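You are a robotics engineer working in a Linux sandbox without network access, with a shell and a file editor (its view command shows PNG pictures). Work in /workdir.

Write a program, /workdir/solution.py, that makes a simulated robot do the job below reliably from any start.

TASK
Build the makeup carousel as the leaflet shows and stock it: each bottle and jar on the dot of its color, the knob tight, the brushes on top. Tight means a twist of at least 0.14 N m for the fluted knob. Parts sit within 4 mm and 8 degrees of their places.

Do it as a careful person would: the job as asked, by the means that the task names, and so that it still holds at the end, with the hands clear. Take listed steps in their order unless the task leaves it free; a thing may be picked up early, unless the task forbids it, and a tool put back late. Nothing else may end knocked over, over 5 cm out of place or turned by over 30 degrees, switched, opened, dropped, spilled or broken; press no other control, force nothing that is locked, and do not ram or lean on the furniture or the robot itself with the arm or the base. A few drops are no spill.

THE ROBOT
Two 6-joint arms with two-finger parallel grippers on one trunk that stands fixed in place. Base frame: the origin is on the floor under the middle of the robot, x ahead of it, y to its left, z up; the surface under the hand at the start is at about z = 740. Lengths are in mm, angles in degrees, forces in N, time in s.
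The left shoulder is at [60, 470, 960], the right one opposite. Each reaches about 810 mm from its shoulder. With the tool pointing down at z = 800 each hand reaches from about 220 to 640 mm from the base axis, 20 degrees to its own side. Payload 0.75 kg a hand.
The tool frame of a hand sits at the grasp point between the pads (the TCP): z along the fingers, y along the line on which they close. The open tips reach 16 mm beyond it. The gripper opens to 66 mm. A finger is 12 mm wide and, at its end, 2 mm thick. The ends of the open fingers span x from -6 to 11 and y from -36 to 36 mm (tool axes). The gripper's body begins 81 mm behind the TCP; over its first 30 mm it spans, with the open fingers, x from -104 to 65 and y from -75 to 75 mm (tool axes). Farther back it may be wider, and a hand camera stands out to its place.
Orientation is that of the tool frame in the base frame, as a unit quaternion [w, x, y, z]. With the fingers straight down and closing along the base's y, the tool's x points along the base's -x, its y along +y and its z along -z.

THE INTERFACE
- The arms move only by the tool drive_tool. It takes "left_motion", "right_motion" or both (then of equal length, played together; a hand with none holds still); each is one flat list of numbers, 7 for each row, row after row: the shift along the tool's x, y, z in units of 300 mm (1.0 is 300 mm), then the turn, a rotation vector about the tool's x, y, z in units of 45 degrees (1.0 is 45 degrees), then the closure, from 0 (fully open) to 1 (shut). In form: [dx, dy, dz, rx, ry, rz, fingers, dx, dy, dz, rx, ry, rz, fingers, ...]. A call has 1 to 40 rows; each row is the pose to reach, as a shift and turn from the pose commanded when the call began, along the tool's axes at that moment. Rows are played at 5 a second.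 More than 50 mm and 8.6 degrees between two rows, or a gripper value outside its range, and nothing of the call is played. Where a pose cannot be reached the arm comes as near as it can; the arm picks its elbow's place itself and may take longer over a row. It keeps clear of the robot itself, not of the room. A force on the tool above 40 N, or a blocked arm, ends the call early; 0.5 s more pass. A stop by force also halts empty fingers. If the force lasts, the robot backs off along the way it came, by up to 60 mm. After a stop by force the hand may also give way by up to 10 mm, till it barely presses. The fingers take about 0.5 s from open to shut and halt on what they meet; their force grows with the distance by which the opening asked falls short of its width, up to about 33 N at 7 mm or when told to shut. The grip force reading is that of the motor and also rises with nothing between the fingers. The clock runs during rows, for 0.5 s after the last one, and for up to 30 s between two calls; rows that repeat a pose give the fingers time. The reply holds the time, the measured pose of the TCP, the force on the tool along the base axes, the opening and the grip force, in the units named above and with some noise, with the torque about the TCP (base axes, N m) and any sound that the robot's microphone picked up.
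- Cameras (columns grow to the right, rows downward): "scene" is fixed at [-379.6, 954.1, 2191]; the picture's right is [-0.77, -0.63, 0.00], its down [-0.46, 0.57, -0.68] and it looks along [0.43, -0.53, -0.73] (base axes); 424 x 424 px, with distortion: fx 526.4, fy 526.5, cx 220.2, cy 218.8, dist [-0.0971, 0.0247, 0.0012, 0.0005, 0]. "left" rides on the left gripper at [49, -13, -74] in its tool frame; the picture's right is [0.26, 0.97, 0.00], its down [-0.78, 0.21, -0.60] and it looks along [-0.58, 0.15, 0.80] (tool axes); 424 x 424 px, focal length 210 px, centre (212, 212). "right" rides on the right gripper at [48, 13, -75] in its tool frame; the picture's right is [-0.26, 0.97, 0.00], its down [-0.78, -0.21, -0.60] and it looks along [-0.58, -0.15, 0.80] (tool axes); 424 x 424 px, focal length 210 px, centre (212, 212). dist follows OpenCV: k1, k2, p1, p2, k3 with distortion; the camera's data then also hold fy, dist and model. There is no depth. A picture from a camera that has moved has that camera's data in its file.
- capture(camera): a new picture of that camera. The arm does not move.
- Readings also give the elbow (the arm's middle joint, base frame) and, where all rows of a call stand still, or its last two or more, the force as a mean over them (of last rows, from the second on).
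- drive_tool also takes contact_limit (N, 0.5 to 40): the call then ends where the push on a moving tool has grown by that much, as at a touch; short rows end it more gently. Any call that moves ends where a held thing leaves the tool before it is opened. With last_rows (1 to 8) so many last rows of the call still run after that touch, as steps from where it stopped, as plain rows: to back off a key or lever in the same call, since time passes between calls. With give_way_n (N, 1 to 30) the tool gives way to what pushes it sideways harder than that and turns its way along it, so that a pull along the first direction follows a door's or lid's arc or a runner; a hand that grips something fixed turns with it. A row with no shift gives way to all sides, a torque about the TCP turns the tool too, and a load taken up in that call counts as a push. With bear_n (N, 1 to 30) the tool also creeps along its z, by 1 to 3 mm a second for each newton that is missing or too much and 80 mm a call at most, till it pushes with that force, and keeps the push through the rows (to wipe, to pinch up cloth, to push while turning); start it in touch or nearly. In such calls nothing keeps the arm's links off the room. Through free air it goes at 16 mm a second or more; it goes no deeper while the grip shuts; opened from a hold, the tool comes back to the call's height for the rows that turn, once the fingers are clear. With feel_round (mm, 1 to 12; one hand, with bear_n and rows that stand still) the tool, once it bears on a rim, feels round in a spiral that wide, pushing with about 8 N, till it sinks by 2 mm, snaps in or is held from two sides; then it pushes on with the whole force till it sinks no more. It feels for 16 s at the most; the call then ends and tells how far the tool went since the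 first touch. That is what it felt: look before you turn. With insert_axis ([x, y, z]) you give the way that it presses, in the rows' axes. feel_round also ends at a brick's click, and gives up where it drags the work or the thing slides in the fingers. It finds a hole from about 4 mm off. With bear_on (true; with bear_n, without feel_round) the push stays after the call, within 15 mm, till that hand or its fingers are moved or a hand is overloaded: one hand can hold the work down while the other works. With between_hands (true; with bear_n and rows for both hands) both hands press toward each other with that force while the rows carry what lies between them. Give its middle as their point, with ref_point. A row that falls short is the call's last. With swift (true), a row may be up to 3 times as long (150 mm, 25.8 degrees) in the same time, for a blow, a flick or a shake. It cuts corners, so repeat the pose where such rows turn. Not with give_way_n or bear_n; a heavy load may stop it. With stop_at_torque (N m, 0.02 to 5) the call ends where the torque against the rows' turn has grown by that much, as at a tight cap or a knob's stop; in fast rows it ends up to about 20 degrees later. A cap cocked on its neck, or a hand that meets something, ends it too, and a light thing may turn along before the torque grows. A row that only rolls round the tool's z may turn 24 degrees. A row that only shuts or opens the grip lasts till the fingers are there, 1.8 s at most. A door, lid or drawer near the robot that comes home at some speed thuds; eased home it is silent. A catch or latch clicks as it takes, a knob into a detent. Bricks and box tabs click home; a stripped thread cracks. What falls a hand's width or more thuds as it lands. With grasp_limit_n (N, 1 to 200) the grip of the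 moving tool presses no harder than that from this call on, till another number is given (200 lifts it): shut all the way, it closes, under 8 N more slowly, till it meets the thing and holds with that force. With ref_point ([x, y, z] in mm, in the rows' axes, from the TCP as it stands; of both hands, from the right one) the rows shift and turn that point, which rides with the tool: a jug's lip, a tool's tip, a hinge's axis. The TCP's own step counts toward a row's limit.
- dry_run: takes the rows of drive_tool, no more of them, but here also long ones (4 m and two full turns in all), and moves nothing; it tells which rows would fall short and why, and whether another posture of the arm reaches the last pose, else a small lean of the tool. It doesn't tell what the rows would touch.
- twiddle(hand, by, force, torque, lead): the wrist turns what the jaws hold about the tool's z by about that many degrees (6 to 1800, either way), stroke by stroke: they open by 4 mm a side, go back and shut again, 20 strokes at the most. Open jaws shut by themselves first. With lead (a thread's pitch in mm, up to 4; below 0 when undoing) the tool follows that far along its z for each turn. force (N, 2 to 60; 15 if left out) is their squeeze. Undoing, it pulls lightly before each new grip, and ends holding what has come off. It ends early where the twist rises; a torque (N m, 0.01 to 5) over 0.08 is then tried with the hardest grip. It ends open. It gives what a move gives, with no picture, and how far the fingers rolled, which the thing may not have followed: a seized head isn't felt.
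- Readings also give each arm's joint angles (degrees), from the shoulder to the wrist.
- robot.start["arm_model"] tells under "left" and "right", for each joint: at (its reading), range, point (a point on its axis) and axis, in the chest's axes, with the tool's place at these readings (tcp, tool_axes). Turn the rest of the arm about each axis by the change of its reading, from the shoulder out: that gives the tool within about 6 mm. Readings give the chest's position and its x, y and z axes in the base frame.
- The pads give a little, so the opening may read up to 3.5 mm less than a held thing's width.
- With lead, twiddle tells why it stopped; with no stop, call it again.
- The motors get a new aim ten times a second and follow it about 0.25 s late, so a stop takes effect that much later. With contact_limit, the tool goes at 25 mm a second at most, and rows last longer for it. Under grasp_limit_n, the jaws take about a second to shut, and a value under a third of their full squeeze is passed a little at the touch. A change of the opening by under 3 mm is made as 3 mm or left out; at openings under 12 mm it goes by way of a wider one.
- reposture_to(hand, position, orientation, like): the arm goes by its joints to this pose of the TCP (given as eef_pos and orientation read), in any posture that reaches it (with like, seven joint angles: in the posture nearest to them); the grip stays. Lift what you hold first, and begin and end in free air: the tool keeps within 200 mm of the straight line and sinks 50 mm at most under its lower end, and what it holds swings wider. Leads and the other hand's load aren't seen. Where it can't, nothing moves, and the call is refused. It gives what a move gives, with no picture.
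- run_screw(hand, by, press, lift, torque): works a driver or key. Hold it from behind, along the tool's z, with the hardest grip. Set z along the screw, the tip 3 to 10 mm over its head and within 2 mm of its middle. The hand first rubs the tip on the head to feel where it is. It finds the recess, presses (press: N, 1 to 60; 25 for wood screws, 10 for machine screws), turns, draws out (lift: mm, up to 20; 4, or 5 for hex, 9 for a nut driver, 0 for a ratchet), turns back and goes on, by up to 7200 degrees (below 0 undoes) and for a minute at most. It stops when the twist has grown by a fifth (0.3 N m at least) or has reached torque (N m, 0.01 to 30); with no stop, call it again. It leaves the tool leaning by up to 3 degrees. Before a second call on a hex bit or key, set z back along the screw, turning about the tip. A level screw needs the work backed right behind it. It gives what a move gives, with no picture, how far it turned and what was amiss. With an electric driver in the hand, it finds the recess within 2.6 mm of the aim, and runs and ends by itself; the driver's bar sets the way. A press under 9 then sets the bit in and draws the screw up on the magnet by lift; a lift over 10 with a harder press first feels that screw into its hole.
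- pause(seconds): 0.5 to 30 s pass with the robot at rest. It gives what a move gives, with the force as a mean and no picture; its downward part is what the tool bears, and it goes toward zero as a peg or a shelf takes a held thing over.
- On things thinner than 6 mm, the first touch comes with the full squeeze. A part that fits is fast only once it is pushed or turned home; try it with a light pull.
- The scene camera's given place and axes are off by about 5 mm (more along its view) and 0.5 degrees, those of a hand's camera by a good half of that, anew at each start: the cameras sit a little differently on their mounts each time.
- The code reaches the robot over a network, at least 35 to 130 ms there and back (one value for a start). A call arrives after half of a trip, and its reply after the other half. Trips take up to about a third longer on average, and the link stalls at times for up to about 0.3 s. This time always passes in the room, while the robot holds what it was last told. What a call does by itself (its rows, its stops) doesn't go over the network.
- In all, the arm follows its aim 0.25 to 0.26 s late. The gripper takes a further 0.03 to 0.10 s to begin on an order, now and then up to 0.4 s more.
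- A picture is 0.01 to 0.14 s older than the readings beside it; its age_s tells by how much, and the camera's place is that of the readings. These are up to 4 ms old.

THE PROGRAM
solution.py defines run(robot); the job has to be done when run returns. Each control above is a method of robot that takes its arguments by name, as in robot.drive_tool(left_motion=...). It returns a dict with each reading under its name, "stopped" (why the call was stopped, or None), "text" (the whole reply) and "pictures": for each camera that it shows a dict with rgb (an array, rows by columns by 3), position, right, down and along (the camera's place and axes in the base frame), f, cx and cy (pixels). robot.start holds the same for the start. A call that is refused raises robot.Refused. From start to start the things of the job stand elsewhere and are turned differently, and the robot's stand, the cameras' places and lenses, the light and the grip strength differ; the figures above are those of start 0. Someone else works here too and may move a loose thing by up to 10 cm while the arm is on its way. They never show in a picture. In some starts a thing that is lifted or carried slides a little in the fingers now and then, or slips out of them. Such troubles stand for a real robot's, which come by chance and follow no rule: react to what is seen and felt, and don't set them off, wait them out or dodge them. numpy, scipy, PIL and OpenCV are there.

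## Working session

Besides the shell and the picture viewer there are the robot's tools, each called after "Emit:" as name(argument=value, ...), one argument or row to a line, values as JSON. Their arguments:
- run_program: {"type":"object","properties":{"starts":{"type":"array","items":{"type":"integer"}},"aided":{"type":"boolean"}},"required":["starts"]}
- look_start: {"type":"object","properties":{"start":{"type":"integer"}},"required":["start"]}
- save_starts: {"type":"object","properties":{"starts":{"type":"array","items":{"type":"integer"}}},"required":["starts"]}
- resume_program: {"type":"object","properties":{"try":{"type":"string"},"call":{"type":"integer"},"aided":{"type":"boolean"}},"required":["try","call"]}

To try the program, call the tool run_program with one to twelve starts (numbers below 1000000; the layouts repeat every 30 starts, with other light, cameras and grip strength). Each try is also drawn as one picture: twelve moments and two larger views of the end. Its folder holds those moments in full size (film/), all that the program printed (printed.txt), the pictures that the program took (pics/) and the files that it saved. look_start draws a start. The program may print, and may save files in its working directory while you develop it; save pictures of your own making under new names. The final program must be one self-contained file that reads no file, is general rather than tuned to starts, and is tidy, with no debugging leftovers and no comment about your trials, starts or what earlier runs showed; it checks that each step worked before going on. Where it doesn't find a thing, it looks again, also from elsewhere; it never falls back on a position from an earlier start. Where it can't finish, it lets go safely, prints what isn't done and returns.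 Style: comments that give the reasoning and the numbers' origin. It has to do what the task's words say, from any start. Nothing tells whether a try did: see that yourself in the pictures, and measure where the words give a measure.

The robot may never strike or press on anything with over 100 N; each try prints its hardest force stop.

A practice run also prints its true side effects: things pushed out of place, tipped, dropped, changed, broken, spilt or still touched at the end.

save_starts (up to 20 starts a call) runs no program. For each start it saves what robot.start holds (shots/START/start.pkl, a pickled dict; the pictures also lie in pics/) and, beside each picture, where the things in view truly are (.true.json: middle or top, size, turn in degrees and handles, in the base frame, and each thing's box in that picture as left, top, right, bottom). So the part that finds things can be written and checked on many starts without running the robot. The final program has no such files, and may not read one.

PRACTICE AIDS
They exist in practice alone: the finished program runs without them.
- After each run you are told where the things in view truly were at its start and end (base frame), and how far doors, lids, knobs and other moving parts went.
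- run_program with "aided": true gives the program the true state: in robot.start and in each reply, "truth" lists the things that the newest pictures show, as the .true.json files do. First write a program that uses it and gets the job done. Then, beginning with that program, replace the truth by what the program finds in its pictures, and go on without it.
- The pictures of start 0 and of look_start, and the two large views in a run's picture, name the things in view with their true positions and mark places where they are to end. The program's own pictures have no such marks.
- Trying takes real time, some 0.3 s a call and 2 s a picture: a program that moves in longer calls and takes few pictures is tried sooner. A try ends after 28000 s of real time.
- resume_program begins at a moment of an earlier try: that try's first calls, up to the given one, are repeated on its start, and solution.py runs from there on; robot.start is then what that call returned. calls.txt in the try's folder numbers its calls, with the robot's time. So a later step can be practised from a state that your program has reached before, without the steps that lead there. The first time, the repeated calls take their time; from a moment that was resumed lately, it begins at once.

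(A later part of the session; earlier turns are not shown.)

```bash
cd /workdir; wc -l src/*.py dev/*.py tools/*.py; ls runs | tail -20
```

```text
   101 src/a_head.py
   133 src/b_shape.py
   202 src/c_parts.py
   193 src/d_view.py
    87 src/e_kin.py
    88 src/f_cal.py
   169 src/g_arm.py
   170 src/h_find.py
   198 src/i_world.py
   234 src/j_plan.py
   243 src/k_hands.py
   243 src/l_job.py
    54 dev/e1.py
    16 dev/e2.py
    25 dev/e3.py
    22 dev/e4.py
    22 dev/e5.py
    29 dev/e6.py
    28 dev/e7.py
    34 dev/e8.py
    16 dev/full.py
    71 dev/knob.py
    29 dev/spy.py
    13 dev/survey.py
     7 dev/sv.py
    64 tools/ba.py
    76 tools/base0.py
     4 tools/build.py
    46 tools/dry.py
     8 tools/ed.py
    18 tools/jumps.py
    41 tools/lib.py
    17 tools/m_cal.py
    28 tools/m_cp.py
    30 tools/m_err.py
    62 tools/m_err2.py
    29 tools/m_parts.py
    53 tools/m_parts2.py
    28 tools/m_tt.py
    19 tools/maps.py
    16 tools/mont.py
    47 tools/p.py
    41 tools/rs.py
    45 tools/shapefit.py
    13 tools/t1.py
    25 tools/t10.py
    16 tools/t11.py
    25 tools/t12.py
    11 tools/t13.py
    15 tools/t14.py
    38 tools/t2.py
    17 tools/t3.py
    30 tools/t4.py
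    17 tools/t5.py
    11 tools/t6.py
     9 tools/t7.py
    16 tools/t8.py
    11 tools/t9.py
  3353 total
030_start22
030_start23
030_start24
030_start25
030_start26
030_start27
030_start28
030_start29
031_start0
031_start1
031_start10
031_start11
031_start12
031_start2
031_start24
031_start26
031_start4
031_start6
031_start8
031_start9
```

```bash
cd /workdir; cat src/a_head.py src/b_shape.py src/c_parts.py
```

```text
"""Builds and stocks the makeup carousel.

Units are mm, degrees and N. Poses are 4x4 matrices in the base frame unless a name says
otherwise; a part's own frame has its origin in the middle of its underside, z up.
"""
import collections
import contextlib
import functools
import itertools

import cv2
import numpy as np
from scipy.optimize import linear_sum_assignment
from scipy.spatial.transform import Rotation

TABLE_Z = 740.0
UP = np.array([0.0, 0.0, 1.0])


# ------------------------------------------------------------------------------ geometry

def turn(axis, degrees):
    """Rotation matrix about axis 0, 1 or 2."""
    c, s = np.cos(np.radians(degrees)), np.sin(np.radians(degrees))
    i, j = (axis + 1) % 3, (axis + 2) % 3
    R = np.eye(3)
    R[i, i], R[i, j], R[j, i], R[j, j] = c, -s, s, c
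    return R


def pose(position=(0, 0, 0), R=None):
    T = np.eye(4)
    T[:3, 3] = position
    if R is not None:
        T[:3, :3] = R
    return T


def upright(x, y, z, yaw=0.0):
    return pose((x, y, z), turn(2, yaw))


def inverse(T):
    return pose(-T[:3, :3].T @ T[:3, 3], T[:3, :3].T)


def carry(T, points):
    return np.asarray(points, float) @ T[:3, :3].T + T[:3, 3]


def nudge(d):
    """The pose for a shift d[:3] and a rotation vector d[3:] in degrees."""
    return pose(d[:3], cv2.Rodrigues(np.radians(np.asarray(d[3:], float)))[0])


def offset(A, B):
    """The d for which A @ nudge(d) is B."""
    D = inverse(A) @ B
    return np.r_[D[:3, 3], Rotation.from_matrix(D[:3, :3]).as_rotvec(degrees=True)]


def transfer(T):
    """The matrix that turns a nudge of the frame T into the same nudge of the frame T is given in."""
    R, (x, y, z) = T[:3, :3], np.radians(T[:3, 3])
    return np.block([[R, np.array([[0, -z, y], [z, 0, -x], [-y, x, 0]]) @ R], [np.zeros((3, 3)), R]])


def firmness(spreads, about=np.eye(4)):
    """Inverse covariance of a part's pose, from six spreads that hold in the frame `about` of it."""
    A = transfer(inverse(about)) / np.array(spreads, float)[:, None]
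    return A.T @ A


def shifted(T, by):
    return pose(by) @ T


def yaw_of(T):
    return np.degrees(np.arctan2(T[1, 0], T[0, 0]))


def lean_of(T):
    return np.degrees(np.arccos(np.clip(T[2, 2], -1, 1)))


def wrap(angle, period=360.0):
    return (angle + period / 2) % period - period / 2


def heading(v):
    return np.degrees(np.arctan2(v[1], v[0]))


def norm(v):
    return float(np.linalg.norm(v))


def unit(v):
    v = np.asarray(v, float)
    return v / np.maximum(np.linalg.norm(v, axis=-1, keepdims=True), 1e-9)


# -------------------------------------------------------------------------------- shapes

# What is known of the colour on the inner side of an edge, as a direction in RGB.
CUES = collections.defaultdict(lambda: (0, 0, 0), white=(1, 1, 1), black=(-1, -1, -1), red=(1, -1, 0),
                               pink=(1, -1, 0), teal=(-1, 1, 0), blue=(-1, 0, 1), purple=(0, -1, 1),
                               **dict.fromkeys(("gold", "yellow", "tan", "brown", "bristle"), (1, 0, -1)))


class Shape:
    """A part as the camera sees it: points on its edges, and painted solids that can hide them."""

    def __init__(self, spacing=1.93):
        self.spacing = spacing
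        self.marks = np.zeros((0, 9))   # point, tangent (the inner side on its left), cue
        self.flanks = []
        self.solids = []

    def _mark(self, points, tangents, paint):
        columns = np.broadcast_arrays(points, tangents, np.array(CUES[paint], float))
        self.marks = np.vstack([self.marks, np.hstack(columns)])

    def line(self, a, b, paint=None):
        a, b = np.array(a, float), np.array(b, float)
        n = max(1, round(norm(b - a) / self.spacing))
        self._mark(a + np.outer((np.arange(n) + 0.5) / n, b - a), unit(b - a), paint)

    def loop(self, corners, z, paint=None, hole=False):
        corners = list(corners[::-1] if hole else corners)
        for a, b in zip(corners, corners[1:] + corners[:1]):
            self.line((*a, z), (*b, z), paint)

    def circle(self, r, z, paint=None, at=(0, 0), hole=False):
        n = max(10, round(2 * np.pi * r / self.spacing))
        a = np.arange(n) * 2 * np.pi / n
        ring = np.c_[np.cos(a), np.sin(a), 0 * a]
        self._mark(ring * r + (*at, z), np.cross(UP, ring) * (-1 if hole else 1), paint)

    def flank(self, r0, z0, r1, z1, paint=None, at=(0, 0)):
        """The outline of a cone's or cylinder's side, which moves with the viewpoint."""
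        self.flanks.append((r0, z0, r1, z1, CUES[paint], np.array([*at, 0.0])))

    def solid(self, paint, outer, bore=None):
        self.solids.append((paint, outer, bore))

    def barrel(self, paint, r, z0, z1, at=(0, 0), bore=None):
        self.flank(r, z0, r, z1, paint, at)
        self.solid(paint, prism(polygon(r, at), z0, z1), bore and prism(polygon(bore * 1.01, at), z0 - 1, z1 + 1))

    def block(self, paint, corners, z0, z1):
        self.loop(corners, z1)
        for c in corners:
            self.line((*c, z0), (*c, z1))
        self.solid(paint, prism(corners, z0, z1))

    def edges(self, eye):
        """All edge points for a viewpoint in the part's frame, hidden ones included."""
        marks, below = [self.marks], None
        for r0, z0, r1, z1, cue, at in self.flanks:
            e = eye - at
            slope = (r1 - r0) / (z1 - z0)
            spread = np.arccos(np.clip((r0 + slope * (e[2] - z0)) / max(norm(e[:2]), 1e-6), -1, 1))
            n = max(1, round((z1 - z0) / self.spacing))
            t = (np.arange(n)[:, None] + 0.5) / n
            for way in (1, -1):
                angle = np.arctan2(e[1], e[0]) + way * spread
                out = np.array([np.cos(angle), np.sin(angle), 0])
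                a, b = at + out * r0 + UP * z0, at + out * r1 + UP * z1
                # Seen from inside the cone's shadow, the side has no outline.
                tangent = unit(b - a) * way * (0.15 < spread < np.pi - 0.15)
                marks.append(np.hstack(np.broadcast_arrays(a + t * (b - a), tangent, np.array(cue, float))))
                if below and below[:2] == (r0, z0):   # between two sides, it runs along their ridge
                    angles = np.arctan2(e[1], e[0]) + way * np.arange(below[2], spread, self.spacing / r0)
                    ring = np.c_[np.cos(angles), np.sin(angles), 0 * angles]
                    marks.append(np.c_[at + ring * r0 + UP * z0, np.cross(UP, ring), np.tile(cue, (len(ring), 1))])
            below = (r1, z1, spread)
        return np.vstack(marks)

    def cast(self, points, eye, margin=0.0):
        """For each point, the solid that the eye sees on the way to it (-1 for none) and how far
        that is along the way from the point (0) to the eye (1)."""
        which, where = np.full(len(points), -1), np.zeros(len(points))
        for k, (_, outer, bore) in enumerate(self.solids):
            near, far = crossing(outer, points, eye, -margin)
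            i = np.flatnonzero(far > near)
            if bore is not None and len(i):
                enter, leave = crossing(bore, points[i], eye, margin)
                far[i] = np.where(leave < far[i], far[i], np.minimum(enter, far[i]))
            seen = far > np.maximum(near, where)
            which[seen], where[seen] = k, far[seen]
        return which, where

    def hides(self, points, eye):
        return self.cast(points, eye, 0.2)[0] >= 0

    def distance(self, points):
        """How far each point lies outside the part, at the least."""
        return np.min([outside(outer, points) if bore is None else
                       np.maximum(outside(outer, points), -outside(bore, points))
                       for _, outer, bore in self.solids], 0)


def polygon(r, at=(0, 0)):
    n = 24 if r < 40 else 48
    a = np.arange(n) * 2 * np.pi / n
    return np.c_[np.cos(a), np.sin(a)] * r + at


def rectangle(length, width, at=(0, 0), yaw=0):
    corners = np.array([(-1, -1), (1, -1), (1, 1), (-1, 1)]) * (length / 2, width / 2) + at
    return corners @ turn(2, yaw)[:2, :2].T


def prism(corners, z0, z1, R=np.eye(3)):
    """A convex prism as rows (normal, distance) of its faces; corners run anticlockwise."""
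    corners = np.asarray(corners, float)
    sides = unit(np.roll(corners, -1, 0) - corners)
    normals = np.c_[sides[:, 1], -sides[:, 0], 0 * sides[:, 0]]
    distances = np.r_[(normals[:, :2] * corners).sum(1), z1, -z0]
    return np.c_[np.vstack([normals, UP, -UP]) @ R.T, distances]


def outside(faces, points):
    return (points @ faces[:, :3].T - faces[:, 3]).max(1)


def crossing(faces, points, eye, margin):
    """From where to where (0 to 1) the way from each point to the eye is inside a convex solid."""
    start = points @ faces[:, :3].T - faces[:, 3] - margin
    fall = start - (faces[:, :3] @ eye - faces[:, 3] - margin)
    t = start / np.where(np.abs(fall) < 1e-9, 1e-9, fall)
    entering = fall > -1e-9
    return np.where(entering, t, 0).max(1).clip(0), np.where(entering, 1, t).min(1).clip(None, 1)


# --------------------------------------------------------------------------------- parts
# All sizes were measured in close-up pictures of the hand cameras.

def foot_shape():
    s = Shape(2.93)
    s.circle(72.5, 14)
    s.circle(74.8, 10, "gold")
    s.solid("gold", prism(polygon(72.5), 0, 14))
    s.barrel("steel", 8, 14, 49)
    s.circle(5.4, 52)
    return s


def ring_shape():
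    s = Shape()
    s.barrel("steel", 28, 0, 12, bore=8.55)
    s.circle(28, 0)
    s.circle(28, 12)
    s.circle(8.55, 12, hole=True)
    return s


# The turntable's pockets: the middle, the kind of thing that fits, and the pocket's turn.
POCKETS = [((36.55, 72.6), "jar"), ((72.6, 36.55), "jar"), ((72.6, -36.55), "lacquer"), ((36.55, -72.6), "lacquer"),
           ((-54.1, -56.0), "perfume"), ((-36.55, 72.6), "foundation"), ((-72.6, 36.55), "foundation")]
FLOOR, POCKET_TOP = 5.0, 19.0   # heights on the turntable


def turntable_shape():
    s = Shape(2.93)
    s.circle(113, 20.2, "white")
    s.circle(109.25, 20.2, "white", hole=True)
    s.solid("white", prism(polygon(113), 0, 20.2), prism(polygon(109.9), FLOOR - 0.5, 99))
    for at, kind in POCKETS:
        if kind in ("jar", "lacquer"):
            inner, outer = (20.65, 23.75) if kind == "jar" else (15.5, 18.65)
            s.circle(outer, POCKET_TOP, "white", at)
            s.circle(inner, POCKET_TOP - 1, "white", at, hole=True)
            outer, inner = polygon(outer, at), polygon(inner * 1.01, at)
        else:
            sizes = ((48.0, 25.3), (55.0, 32.8)) if kind == "perfume" else ((29.3, 29.3), (36.9, 36.9))
            inner, outer = (rectangle(*size, at) for size in sizes)
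            s.loop(outer, POCKET_TOP, "white")
            s.loop(inner, POCKET_TOP - 1, "white", hole=True)
        s.solid("white", prism(outer, FLOOR, POCKET_TOP), prism(inner, 0, 99))
        s.circle(10.8, FLOOR + 0.3, "black", at)
    for yaw, y in itertools.product(range(0, 360, 90), (4.8, -4.8)):
        wall = rectangle(24.5, 1.85, (97.2, y), yaw)
        s.loop(wall, 20.3, "white")
        s.solid("white", prism(wall, FLOOR, 20.3))
    s.loop(rectangle(24, 24), 36.2)
    s.solid("white", prism(rectangle(24, 24), FLOOR, 36.2))
    return s


def jar_shape(paint):
    s = Shape()
    s.barrel(paint, 19.9, 3, 28.5)
    s.circle(19.9, 3, paint)
    s.circle(19.8, 28.5)
    s.barrel(None, 20.1, 28.5, 39.5)   # the lid's side mirrors whatever is near
    s.solid("steel", prism(polygon(20.1), 39.5, 40))
    s.circle(20.1, 40)
    return s


def lacquer_shape(paint):
    s = Shape()
    s.barrel(paint, 15, 1, 37)
    s.circle(15, 1, paint)
    s.circle(15, 37)
    s.solid(paint, prism(polygon(11), 37, 40))
    s.barrel("black", 8.08, 41.7, 74)
    s.circle(8.08, 41.7, "black")
    s.circle(8.08, 74)
    return s


def bottle_shape(paint, length, width, shoulder, cap, top):
    s = Shape()
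    s.block(paint, rectangle(length, width), 1, shoulder)
    s.loop(rectangle(length, width), 1, paint)
    s.barrel(cap, 9.2, shoulder, top)
    s.circle(9.2, top)
    return s


def column_shape():
    s = Shape()
    s.block("white", rectangle(32, 32), 0, 102.3)
    s.loop(rectangle(32, 32), 0)
    s.block("white", rectangle(16, 16), 102.3, 106.3)
    s.barrel("steel", 4, 106.3, 122)
    s.circle(4, 122)
    for yaw, y in itertools.product(range(0, 360, 90), (3.9, -3.9)):
        s.block("white", rectangle(7, 3.2, (19.5, y), yaw), 0, 98)
    return s


PLATE = np.array([(-44, 0), (44, 0), (44, 50), (7.9, 100), (-44, 100)], float)   # x and z; tall side at -x


def add_divider(s, T=np.eye(4)):
    for y in (-2, 2):
        corners = carry(T, np.insert(PLATE, 1, y, axis=1))
        for a, b in zip(corners, np.roll(corners, -1, 0)):
            s.line(a, b)
    faces = prism(PLATE, -2, 2, T[:3, :3] @ turn(0, 90))
    faces[:, 3] += faces[:, :3] @ T[:3, 3]
    s.solid("pink", faces)
    return s


RACK_SLOTS = [upright(0, 42 - 28 * i, 4, 180 * i) for i in range(4)]


def rack_shape(dividers=()):
    s = Shape(2.93)
    s.block("rack", rectangle(104.3, 116.4), 0, 19.75)
    s.loop(rectangle(104.3, 116.4), 0)
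    for T in dividers:
        add_divider(s, T)
    return s


CUPS = [47.2 * turn(2, 45 + 90 * i)[:2, 0] for i in range(4)]
DECK_FLOOR = 7.5


def deck_shape():
    s = Shape(2.93)
    s.circle(69.5, 1, "pink")
    s.circle(69.5, DECK_FLOOR)
    s.loop(rectangle(16.8, 16.8), DECK_FLOOR, hole=True)
    s.solid("pink", prism(polygon(69.5), 0, DECK_FLOOR), prism(rectangle(16.8, 16.8), -1, 9))
    for at in CUPS:
        s.barrel("pink", 15.3, DECK_FLOOR, 20, at, bore=12.6)
        s.circle(14.8, 20.3, at=at)
        s.circle(12.6, 20.3, at=at, hole=True)
    return s


def knob_shape():
    s = Shape(1.47)
    s.barrel(None, 8.7, 0, 20.7)   # the hub and the flutes mirror whatever is near
    s.circle(8.7, 0)
    s.barrel(None, 14.8, 20.7, 34)
    s.circle(14.8, 20.7)
    s.solid("gold", prism(polygon(11.9), 34, 36.7))
    s.circle(11.9, 36.7)
    return s


def brush_shape():
    s = Shape()
    s.barrel("black", 11.5, 1.2, 30.7)
    s.circle(11.5, 1.2, "black")
    s.barrel(None, 11.8, 30.7, 41.3)   # the ferrule mirrors whatever is near
    s.circle(11.8, 30.7)
    s.circle(11.9, 41.3)
    head = ((11.5, 41.3), (15.9, 56), (17.3, 61.5), (14.9, 68.5))
    for low, high in zip(head, head[1:]):
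        s.flank(*low, *high, "bristle")
    s.circle(*head[-1])
    for r, z0, z1 in ((11.5, 41.3, 48), (13.5, 48, 56), (15.9, 56, 65), (14.9, 65, 68.5)):
        s.solid("bristle", prism(polygon(r), z0, z1))
    return s


# A finger's corners in the tool's frame, y counted from half the gap: the four of its tip,
# then the same four at its root (near the camera or far, inner or outer).
FINGER = np.array([(7.1, 0.6, 17.1), (-2.8, 0.6, 17.1), (7.1, 3.6, 17.1), (-2.8, 3.6, 17.1),
                   (23, 7.9, -54), (-29, 7.9, -54), (20.6, 36.7, -54), (-29, 30, -54)])


def fingers(gap):
    return [(FINGER + (0, gap / 2, 0)) * (1, way, 1) for way in (1, -1)]


def fingers_shape(gap):
    """The edges with which the open fingers stand out against the room."""
    s = Shape(1.47)
    for way, c in zip((1, -1), fingers(gap)):
        run = [c[2] + 0.38 * (c[6] - c[2]), c[2], c[0], c[1], c[1] + 0.8 * (c[5] - c[1])][::way]
        for a, b in zip(run, run[1:]):
            if norm(a - b) > 5:
                s.line(a, b, "black")
    return s


@functools.cache
def hand_balls(side, gap):
    """Balls (middle and radius, in the tool's frame) that fill a hand, up to its wrist."""
    share = np.linspace(0, 1, 12)[:, None, None] ** 1.5
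    edges = np.vstack([(c[:4] + share * (c[4:] - c[:4])).reshape(-1, 3) for c in fingers(gap)])
    body = ([(0, y, -83, 23) for y in np.linspace(-56, 56, 7)]   # the rail
            + [(x, way * (gap / 2 + 20), -54, 17) for x in (-12, 8) for way in (1, -1)]   # the fingers' roots
            + [(54, 13 * MIRROR[side], -80, 16), (-80, -8, -120, 28), (-80, 8, -120, 28)]   # cameras
            + [(0, 0, z, 38) for z in (-125, -160, -200)])
    return np.vstack([np.c_[edges, np.zeros(len(edges))], body])
```

```bash
cd /workdir; cat src/d_view.py src/e_kin.py src/f_cal.py
```

```text
# ------------------------------------------------------------------------------ pictures

FAINTEST_EDGE = 4.0   # grey levels a pixel: about twice what the grain makes
EDGE_NOISE = 0.8      # px; neighbouring points err together, so more than one point's scatter

# Each paint's log(R/G), log(B/G) and log brightness, less those of the table top, which takes
# out a camera's cast and exposure.
GREY = np.array([0.09, 0.11])
PAINTS = {"table": (0, 0, -0.05), "white": (0.09, 0.11, 0.1), "steel": (0.09, 0.12, 0.1), "black": (0.09, 0.08, -1.2),
          "gold": (0.29, -0.33, -0.1), "pink": (0.37, 0.16, 0), "rack": (0.17, 0.14, -0.2),
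          "red": (0.95, 0.12, -0.6), "purple": (0.37, 0.68, -0.45), "yellow": (0.21, -0.6, -0.4),
          "teal": (-0.52, 0.04, -0.55), "blue": (-0.25, 0.41, -0.15), "tan": (0.27, -0.145, -0.1),
          "brown": (0.43, -0.23, -0.7), "bristle": (0.38, -0.08, -0.4)}

# A fitted pose, its inverse covariance, the share of the visible outline that lies on edges,
# and the share of the outline that is visible.
Fit = collections.namedtuple("Fit", "T info match visible")


def evidence(fit):
    """How much speaks for a fit. About a quarter of any outline finds edges by chance."""
    return fit.visible * (fit.match - 0.25)


def tint(rgb):
    logs = np.log(np.asarray(rgb, np.float32) + 4)
    return np.stack([logs[..., 0] - logs[..., 1], logs[..., 2] - logs[..., 1], logs.mean(-1)], -1)


def likeness(tints, paint):
    """From 0 to 1, how well tints (relative to the table's) go with a paint."""
    if paint == "ground":   # the table, or the robot's black plate behind it
        return np.maximum(likeness(tints, "table"), 0.6 * likeness(tints, "black"))
    ideal = np.array(PAINTS[paint], np.float32)
    off = tints - ideal
    if paint == "black":
        return np.clip((-0.5 - tints[..., 2]) / 0.4, 0, 1) * (np.abs(off[..., :2]).max(-1) < 0.25)
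    # Gloss, shade and blur change a paint's saturation and brightness much more than its hue.
    depth = norm(ideal[:2] - GREY)
    x, y = unit(ideal[:2] - GREY) if depth > 0.05 else (1, 0)
    miss = (((off[..., 0] * x + off[..., 1] * y) / (0.04 + 0.45 * depth ** 1.5)) ** 2
            + ((off[..., 1] * x - off[..., 0] * y) / (0.04 + 0.07 * depth)) ** 2 + (off[..., 2] / 0.6) ** 2)
    return 1 / (1 + (miss / 2) ** 2)


class Picture:
    """One picture of a hand camera, with the arm's calibration and its joint readings then."""

    def __init__(self, data, calibration, q):
        self.data, self.calibration, self.q = data, calibration, q
        self.rgb = np.asarray(data["rgb"], np.float32)
        self.focal = data["f"]
        # The given centre counts from the picture's corner, arrays from the first pixel's middle.
        self.centre = np.array([data["cx"], data["cy"]]) - 0.5
        self.smooth = cv2.GaussianBlur(self.rgb, (0, 0), 0.6)
        self.soft = cv2.GaussianBlur(self.rgb, (0, 0), 1.0)
        self.open = np.ones(self.rgb.shape[:2], bool)

    @property
    def camera(self):
        return self.calibration.tool(self.q) @ self.calibration.mount()

    def slopes(self):
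        return np.stack([cv2.Sobel(self.soft, -1, 1, 0), cv2.Sobel(self.soft, -1, 0, 1)], -1) / 8

    def tints(self):
        tints = tint(self.soft)
        red, blue = tints[..., 0], tints[..., 1]
        green = self.open & (np.abs(red + blue + 0.25) < 0.12) & (np.abs(red - blue - 0.08) < 0.32)
        tints -= np.median(tints[green], 0) if green.sum() > 500 else np.float32((-0.04, -0.2, 4.85))
        # An overexposed pixel has lost the camera's cast along with its colour.
        tints[(self.soft.min(-1) > 215) & (self.soft.max(-1) > 243)] = PAINTS["white"]
        return tints

    def cover_fingers(self, gap):
        covered = np.zeros(self.open.shape, np.uint8)
        covered[-40:] = 1   # the gripper's rail
        for corners in fingers(gap):
            pixels = self.project(carry(inverse(self.calibration.mount()), corners))
            cv2.fillConvexPoly(covered, cv2.convexHull(np.rint(pixels).astype(np.int32)), 1)
        self.open = cv2.dilate(covered, np.ones((5, 5), np.uint8)) == 0

    def project(self, points):
        return points[..., :2] / np.maximum(points[..., 2:], 1.0) * self.focal + self.centre

    def rays(self, pixels):
        flat = (np.asarray(pixels, float) - self.centre) / self.focal
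        return np.concatenate([flat, np.ones_like(flat[..., :1])], -1)

    def shows(self, pixels):
        i = np.rint(pixels).astype(int)
        size = np.array(self.open.shape[::-1])
        inside = ((i >= 3) & (i < size - 3)).all(-1)
        i = np.clip(i, 0, size - 1)
        return inside & self.open[i[..., 1], i[..., 0]]

    def sample(self, pixels, layer=None):
        pixels = pixels.astype(np.float32)
        return cv2.remap(self.smooth if layer is None else layer, pixels[..., 0], pixels[..., 1],
                         cv2.INTER_CUBIC, borderMode=cv2.BORDER_REPLICATE)

    def outline(self, marks, T):
        """Pixels and inward normals of edge points of a part at T (in the camera's frame)."""
        points = carry(T, marks[:, :3])
        pixels = self.project(points)
        run = self.project(points + marks[:, 3:6] @ T[:3, :3].T) - pixels
        return pixels, unit(run)[:, ::-1] * (1, -1), np.linalg.norm(run, axis=1) * points[:, 2] / self.focal

    def visible(self, shape, T, others=(), most=4000):
        """Which of a shape's edge points this picture shows; others are (shape, pose) in the way."""
        eye = inverse(T)[:3, 3]
        marks = shape.edges(eye)
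        marks = marks[::1 + len(marks) // most]
        pixels, _, length = self.outline(marks, T)
        seen = self.shows(pixels) & (length > 0.12) & (carry(T, marks[:, :3])[:, 2] > 15)
        for other, where in [(shape, T), *others]:
            i = np.flatnonzero(seen)
            back = inverse(where)
            seen[i] = ~other.hides(carry(back @ T, marks[i, :3]), back[:3, 3])
        return marks, seen

    def edge_strength(self, pixels, normals, cues, steps):
        """Colour slope across each edge at the given steps along its normal."""
        along = normals[:, ::-1] * (1, -1)
        grid = pixels[:, None] + np.r_[steps[0] - 0.5, steps, steps[-1] + 0.5][:, None] * normals[:, None]
        colour = sum(self.sample(grid + k * along[:, None]) for k in (-1, 0, 1)) / 3
        slope = colour[:, 2:] - colour[:, :-2]
        agrees = (slope * cues[:, None]).sum(-1) >= 0
        return np.linalg.norm(slope, axis=-1) * agrees

    def nearest_edges(self, pixels, normals, cues, reach):
        """How far along each normal the likeliest edge lies, and its strength (0 for none)."""
        steps = np.arange(-np.ceil(reach) - 0.5, np.ceil(reach) + 0.6, 0.5)
        s = self.edge_strength(pixels, normals, cues, steps)
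        before, here, after = s[:, :-2], s[:, 1:-1], s[:, 2:]
        peak = (here >= before) & (here > after) & (here > FAINTEST_EDGE)
        merit = peak * np.sqrt(here) * np.exp(-0.5 * (steps[1:-1] / (0.6 * reach)) ** 2)
        row, k = np.arange(len(s)), merit.argmax(1)
        a, b, c = before[row, k], here[row, k], after[row, k]
        fine = np.clip(0.25 * (a - c) / np.minimum(a - 2 * b + c, -1e-6), -0.25, 0.25)
        return steps[1:-1][k] + fine, b * peak[row, k]

    def fit(self, shape, T, prior, others=(), reaches=(4, 3, 2.5, 2, 1.5, 1.5), start=None):
        """Slides a shape onto the picture's edges; prior is the firmness of the expected pose T."""
        expected, T = T, T if start is None else start
        for i, reach in enumerate(reaches):
            if i % 3 == 0:
                marks, seen = self.visible(shape, T, others)
                marks = marks[seen]
            if len(marks) < 12:
                return Fit(T, np.zeros((6, 6)), 0.0, 0.0)
            pixels, normals, _ = self.outline(marks, T)
            gaps, strength = self.nearest_edges(pixels, normals, marks[:, 6:], reach)
            points = carry(T, marks[:, :3])
            pull = np.c_[normals, -(normals * points[:, :2]).sum(1) / points[:, 2]] * self.focal / points[:, 2:]
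            pull = pull @ T[:3, :3]
            J = np.c_[pull, np.radians(np.cross(marks[:, :3], pull))]
            step, back = np.zeros(6), offset(T, expected)
            for _ in range(3):
                miss = gaps - J @ step
                weight = np.minimum(strength / 15, 1) / (1 + (miss * 4 / reach) ** 2) / EDGE_NOISE ** 2
                info = J.T @ (J * weight[:, None])
                step = np.linalg.solve(info + prior, J.T @ (weight * gaps) + prior @ back)
            T = T @ nudge(step)
        return Fit(T, info, float(np.mean((strength > 0) & (np.abs(miss) < 0.9))), len(marks) / len(seen))

    def search(self, shape, guesses, span, others=()):
        """Slides each guess by up to span pixels onto the most edges. Returns (score, pose) of each."""
        results = []
        for T in guesses:
            marks, seen = self.visible(shape, T, others, most=400)
            marks = marks[seen]
            if len(marks) < 12:
                results.append((0.0, T))
                continue
            pixels, normals, _ = self.outline(marks, T)
            grid = np.rint(pixels).astype(int)[:, :, None] + np.arange(-span, span + 1)
            grid = np.clip(grid, 0, len(self.rgb) - 1)
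            slope = np.einsum("nvuck,nk->nvuc", self.slopes[grid[:, 1, :, None], grid[:, 0, None, :]], normals)
            agrees = np.einsum("nvuc,nc->nvu", slope, marks[:, 6:]) >= 0
            score = (np.minimum(np.linalg.norm(slope, axis=-1), 12) * agrees).mean(0)
            v, u = np.unravel_index(score.argmax(), score.shape)
            results.append((score.max(), self.slid(T, pixels.mean(0), (u - span, v - span))))
        return results

    def slid(self, T, pixel, by):
        """The pose T, swung about the camera so that its picture moves by so many pixels."""
        swing = np.cross(unit(self.rays(pixel)), unit(self.rays(np.add(pixel, by))))
        return nudge(np.r_[0, 0, 0, np.degrees(swing)]) @ T

# ---------------------------------------------------------------------------- kinematics

# Link sizes as robot.start["arm_model"] gives them. Joints are counted as on the right arm;
# the left one's waist and rolls run the other way.
SHOULDER = {"left": np.array([60.0, 470.0, 960.0]), "right": np.array([60.0, -470.0, 960.0])}
MIRROR = {"left": -1, "right": 1}
UPPER_ARM, FOREARM, HAND = np.array([59.55, 0.0, 300.0]), 300.0, 199.8
CRANK = np.degrees(np.arctan2(UPPER_ARM[0], UPPER_ARM[2]))
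POINTING_DOWN = np.diag([-1.0, 1.0, -1.0])


def chain(side, q):
    """The tool's pose for six joint angles, and a point and the axis of each joint."""
    waist = turn(2, q[0])
    upper = waist @ turn(1, q[1])
    fore = upper @ turn(1, q[2])
    rolled = fore @ turn(2, q[3])
    R = rolled @ turn(1, q[4]) @ turn(2, q[5])
    shoulder = SHOULDER[side]
    elbow = shoulder + upper @ UPPER_ARM
    wrist = elbow + fore[:, 2] * FOREARM
    return (pose(wrist + R[:, 2] * HAND, R), np.array([shoulder, shoulder, elbow, wrist, wrist, wrist]),
            np.array([UP, waist[:, 1], waist[:, 1], fore[:, 2], rolled[:, 1], R[:, 2]]))


def jacobian(side, q):
    """Shift and turn of the tool, in its own axes, for a degree of each joint."""
    T, points, axes = chain(side, q)
    R = T[:3, :3]
    return np.hstack([np.radians(np.cross(axes, T[:3, 3] - points)) @ R, axes @ R]).T


def solve_joints(side, T):
    """Joint angles (elbow up, wrist bent forward) for a tool pose, or None beyond the reach."""
    wrist = T[:3, 3] - T[:3, 2] * HAND - SHOULDER[side]
    upper = norm(UPPER_ARM)
    cosine = (wrist @ wrist - upper ** 2 - FOREARM ** 2) / (2 * upper * FOREARM)
    if abs(cosine) > 1:
        return None
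    bend = np.arccos(cosine)
    rise = np.arctan2(norm(wrist[:2]), wrist[2]) - np.arctan2(FOREARM * np.sin(bend), upper + FOREARM * cosine)
    q = [heading(wrist), np.degrees(rise) - CRANK, np.degrees(bend) + CRANK]
    M = (turn(2, q[0]) @ turn(1, q[1] + q[2])).T @ T[:3, :3]
    return np.array(q + [heading(M[:2, 2]), lean_of(M), heading((-M[2, 0], M[2, 1]))])


def strain(q):
    """How awkward a posture is: 0 well inside the joints' ranges, infinite outside them."""
    if q is None:
        return np.inf
    # The limits keep some degrees for corrections, and keep off the straight elbow and wrist.
    room = np.minimum(q - (-100, -95, 27, -100, 8, -160), (130, 69.2, 165, 100, 120, 160) - q)
    return np.inf if room.min() < 0 else float((np.clip(1 - room / (10, 11, 30, 60, 30, 30), 0, 1) ** 2).sum())


def read_joints(side, reply):
    """Joint angles from a reply: those given to 0.1 degrees, sharpened by the tool's pose."""
    s = MIRROR[side]
    q = np.array(reply[side + "_joint angles"])[[0, 1, 3, 4, 5, 6]] * (s, 1, 1, s, 1, s)
    w, x, y, z = reply[side + "_orientation"]
    T = pose(reply[side + "_eef_pos"], Rotation.from_quat([x, y, z, w]).as_matrix())
    weight = 1 / np.array([0.1, 0.1, 0.1, 0.06, 0.06, 0.06])
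    A = np.vstack([jacobian(side, q) * weight[:, None], np.eye(6) / 0.04])
    b = np.r_[offset(chain(side, q)[0], T) * weight, np.zeros(6)]
    return q + np.linalg.lstsq(A, b, rcond=None)[0]


def gravity_load(side, q, mass=0.0):
    """Rough torque (N m) of the links' weight, and of a held mass (kg), on each joint."""
    T, points, axes = chain(side, q)
    weights = [(1, 0.8, 0.35 * points[1] + 0.65 * points[2]), (2, 0.75, (points[2] + points[3]) / 2),
               (5, 0.8, carry(T, (-10, 0, -110))), (5, mass, T[:3, 3])]
    torque = np.zeros(6)
    for last, kilos, centre in weights:
        arm = centre - points[:last + 1]
        torque[:last + 1] += kilos * 9.81e-3 * (arm[:, 0] * axes[:last + 1, 1] - arm[:, 1] * axes[:last + 1, 0])
    return torque


def camera_mount(side):
    """A hand camera's nominal pose in the tool's frame."""
    s = MIRROR[side]
    along, right = unit((-0.5765, -0.1526 * s, 0.8027)), unit((-0.2555 * s, 0.9668, 0))
    right = unit(right - along * (right @ along))
    return pose((48.22, 12.78 * s, -74.5), np.stack([right, np.cross(along, right), along], 1))


# --------------------------------------------------------------------------- calibration

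class Calibration:
    """How an arm truly lies, given its readings.

    The values are six joint offsets, six flex rates (degrees per N m of weight) and the camera's
    displacement on its mount. Their spreads follow from the stated errors: some degrees at the
    fingertips, and a good half of 5 mm and 0.5 degrees for the mount.
    """
    SPREAD = np.array([1.5, 0.7, 1.0, 3.0, 1.5, 1.5, 1e-3, 0.04, 0.2, 0.3, 0.3, 1e-3, 4, 3, 5, 0.3, 0.3, 0.3])

    def __init__(self, side):
        self.side = side
        self.values = np.zeros(18)

    def true_joints(self, q, mass=0.0):
        return q + self.values[:6] + self.values[6:12] * gravity_load(self.side, q, mass)

    def tool(self, q, mass=0.0):
        return chain(self.side, self.true_joints(q, mass))[0]

    def mount(self):
        return nudge(self.values[12:]) @ camera_mount(self.side)

    def reading_for(self, T, mass=0.0):
        """The joint readings at which the tool truly lies at T, or None."""
        q = solve_joints(self.side, T)
        if q is None:
            return None
        rough = q - self.values[:6]
        return rough - self.values[6:12] * gravity_load(self.side, rough, mass)

    def sensitivity(self, q):
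        """The camera's nudge, in the tool's frame, for a unit of each value."""
        J = jacobian(self.side, self.true_joints(q))
        return np.hstack([J, J * gravity_load(self.side, q), np.eye(6)])


# What a camera saw: the arm's calibration and joint readings, a key for the part (None for the
# arm's own fingers), and the part's fit in the camera's frame.
Sighting = collections.namedtuple("Sighting", "calibration q key fit")
ON_TABLE = (300, 300, 0.4, 0.2, 0.2, 60)   # spreads of a part that stands on the table


def adjust(sightings, places):
    """Solves for the arms' calibrations and the places of the parts (a dict of poses) together."""
    owners = list(dict.fromkeys(s.calibration for s in sightings))
    column = {c: 18 * i for i, c in enumerate(owners)}
    column.update({key: 18 * len(owners) + 6 * i for i, key in enumerate(places)})
    size = 18 * len(owners) + 6 * len(places)
    level = {key: upright(*T[:2, 3], T[2, 3], yaw_of(T)) for key, T in places.items()}
    for tolerance in (1e3, 100, 30, 10, 10):
        H, g, misses = np.zeros((size, size)), np.zeros(size), []
        for c in owners:
            i = slice(column[c], column[c] + 18)
            H[i, i], g[i] = np.diag(c.SPREAD ** -2.0), -c.values / c.SPREAD ** 2
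        for key, T in places.items():
            i = slice(column[key], column[key] + 6)
            H[i, i] = firmness(ON_TABLE)
            g[i] = H[i, i] @ offset(T, level[key])
        for c, q, key, fit in sightings:
            J = np.zeros((6, size))
            in_tool = np.eye(4) if key is None else inverse(c.tool(q)) @ places[key]
            if key is None:
                J[:, column[c] + 12:column[c] + 18] = -np.eye(6)
            else:
                J[:, column[c]:column[c] + 18] = -transfer(inverse(in_tool)) @ c.sensitivity(q)
                J[:, column[key]:column[key] + 6] = np.eye(6)
            # Even a perfect fit leaves the readings' noise, about 0.3 mm and 0.08 degrees, and
            # blur falsifies a part's size, and with it its distance and lean, a little.
            noise = np.linalg.inv(firmness((0.3, 0.3, 0.3, 0.08, 0.08, 0.08), inverse(fit.T)))
            if key is not None:
                ray = np.r_[0.015 * inverse(fit.T)[:3, 3], 0, 0, 0]
                noise += np.outer(ray, ray) + np.diag([0, 0, 0, 0.3, 0.3, 0])
            info = np.linalg.solve(np.eye(6) + fit.info @ noise, fit.info)
            miss = offset(inverse(c.mount()) @ in_tool, fit.T)
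            misses.append(miss @ info @ miss)
            info = info / (1 + misses[-1] / tolerance)
            H += J.T @ info @ J
            g += J.T @ info @ miss
        step = np.linalg.solve(H, g)
        for c in owners:
            c.values += step[column[c]:column[c] + 18]
        for key in places:
            places[key] = places[key] @ nudge(step[column[key]:column[key] + 6])
    return np.array(misses)
```

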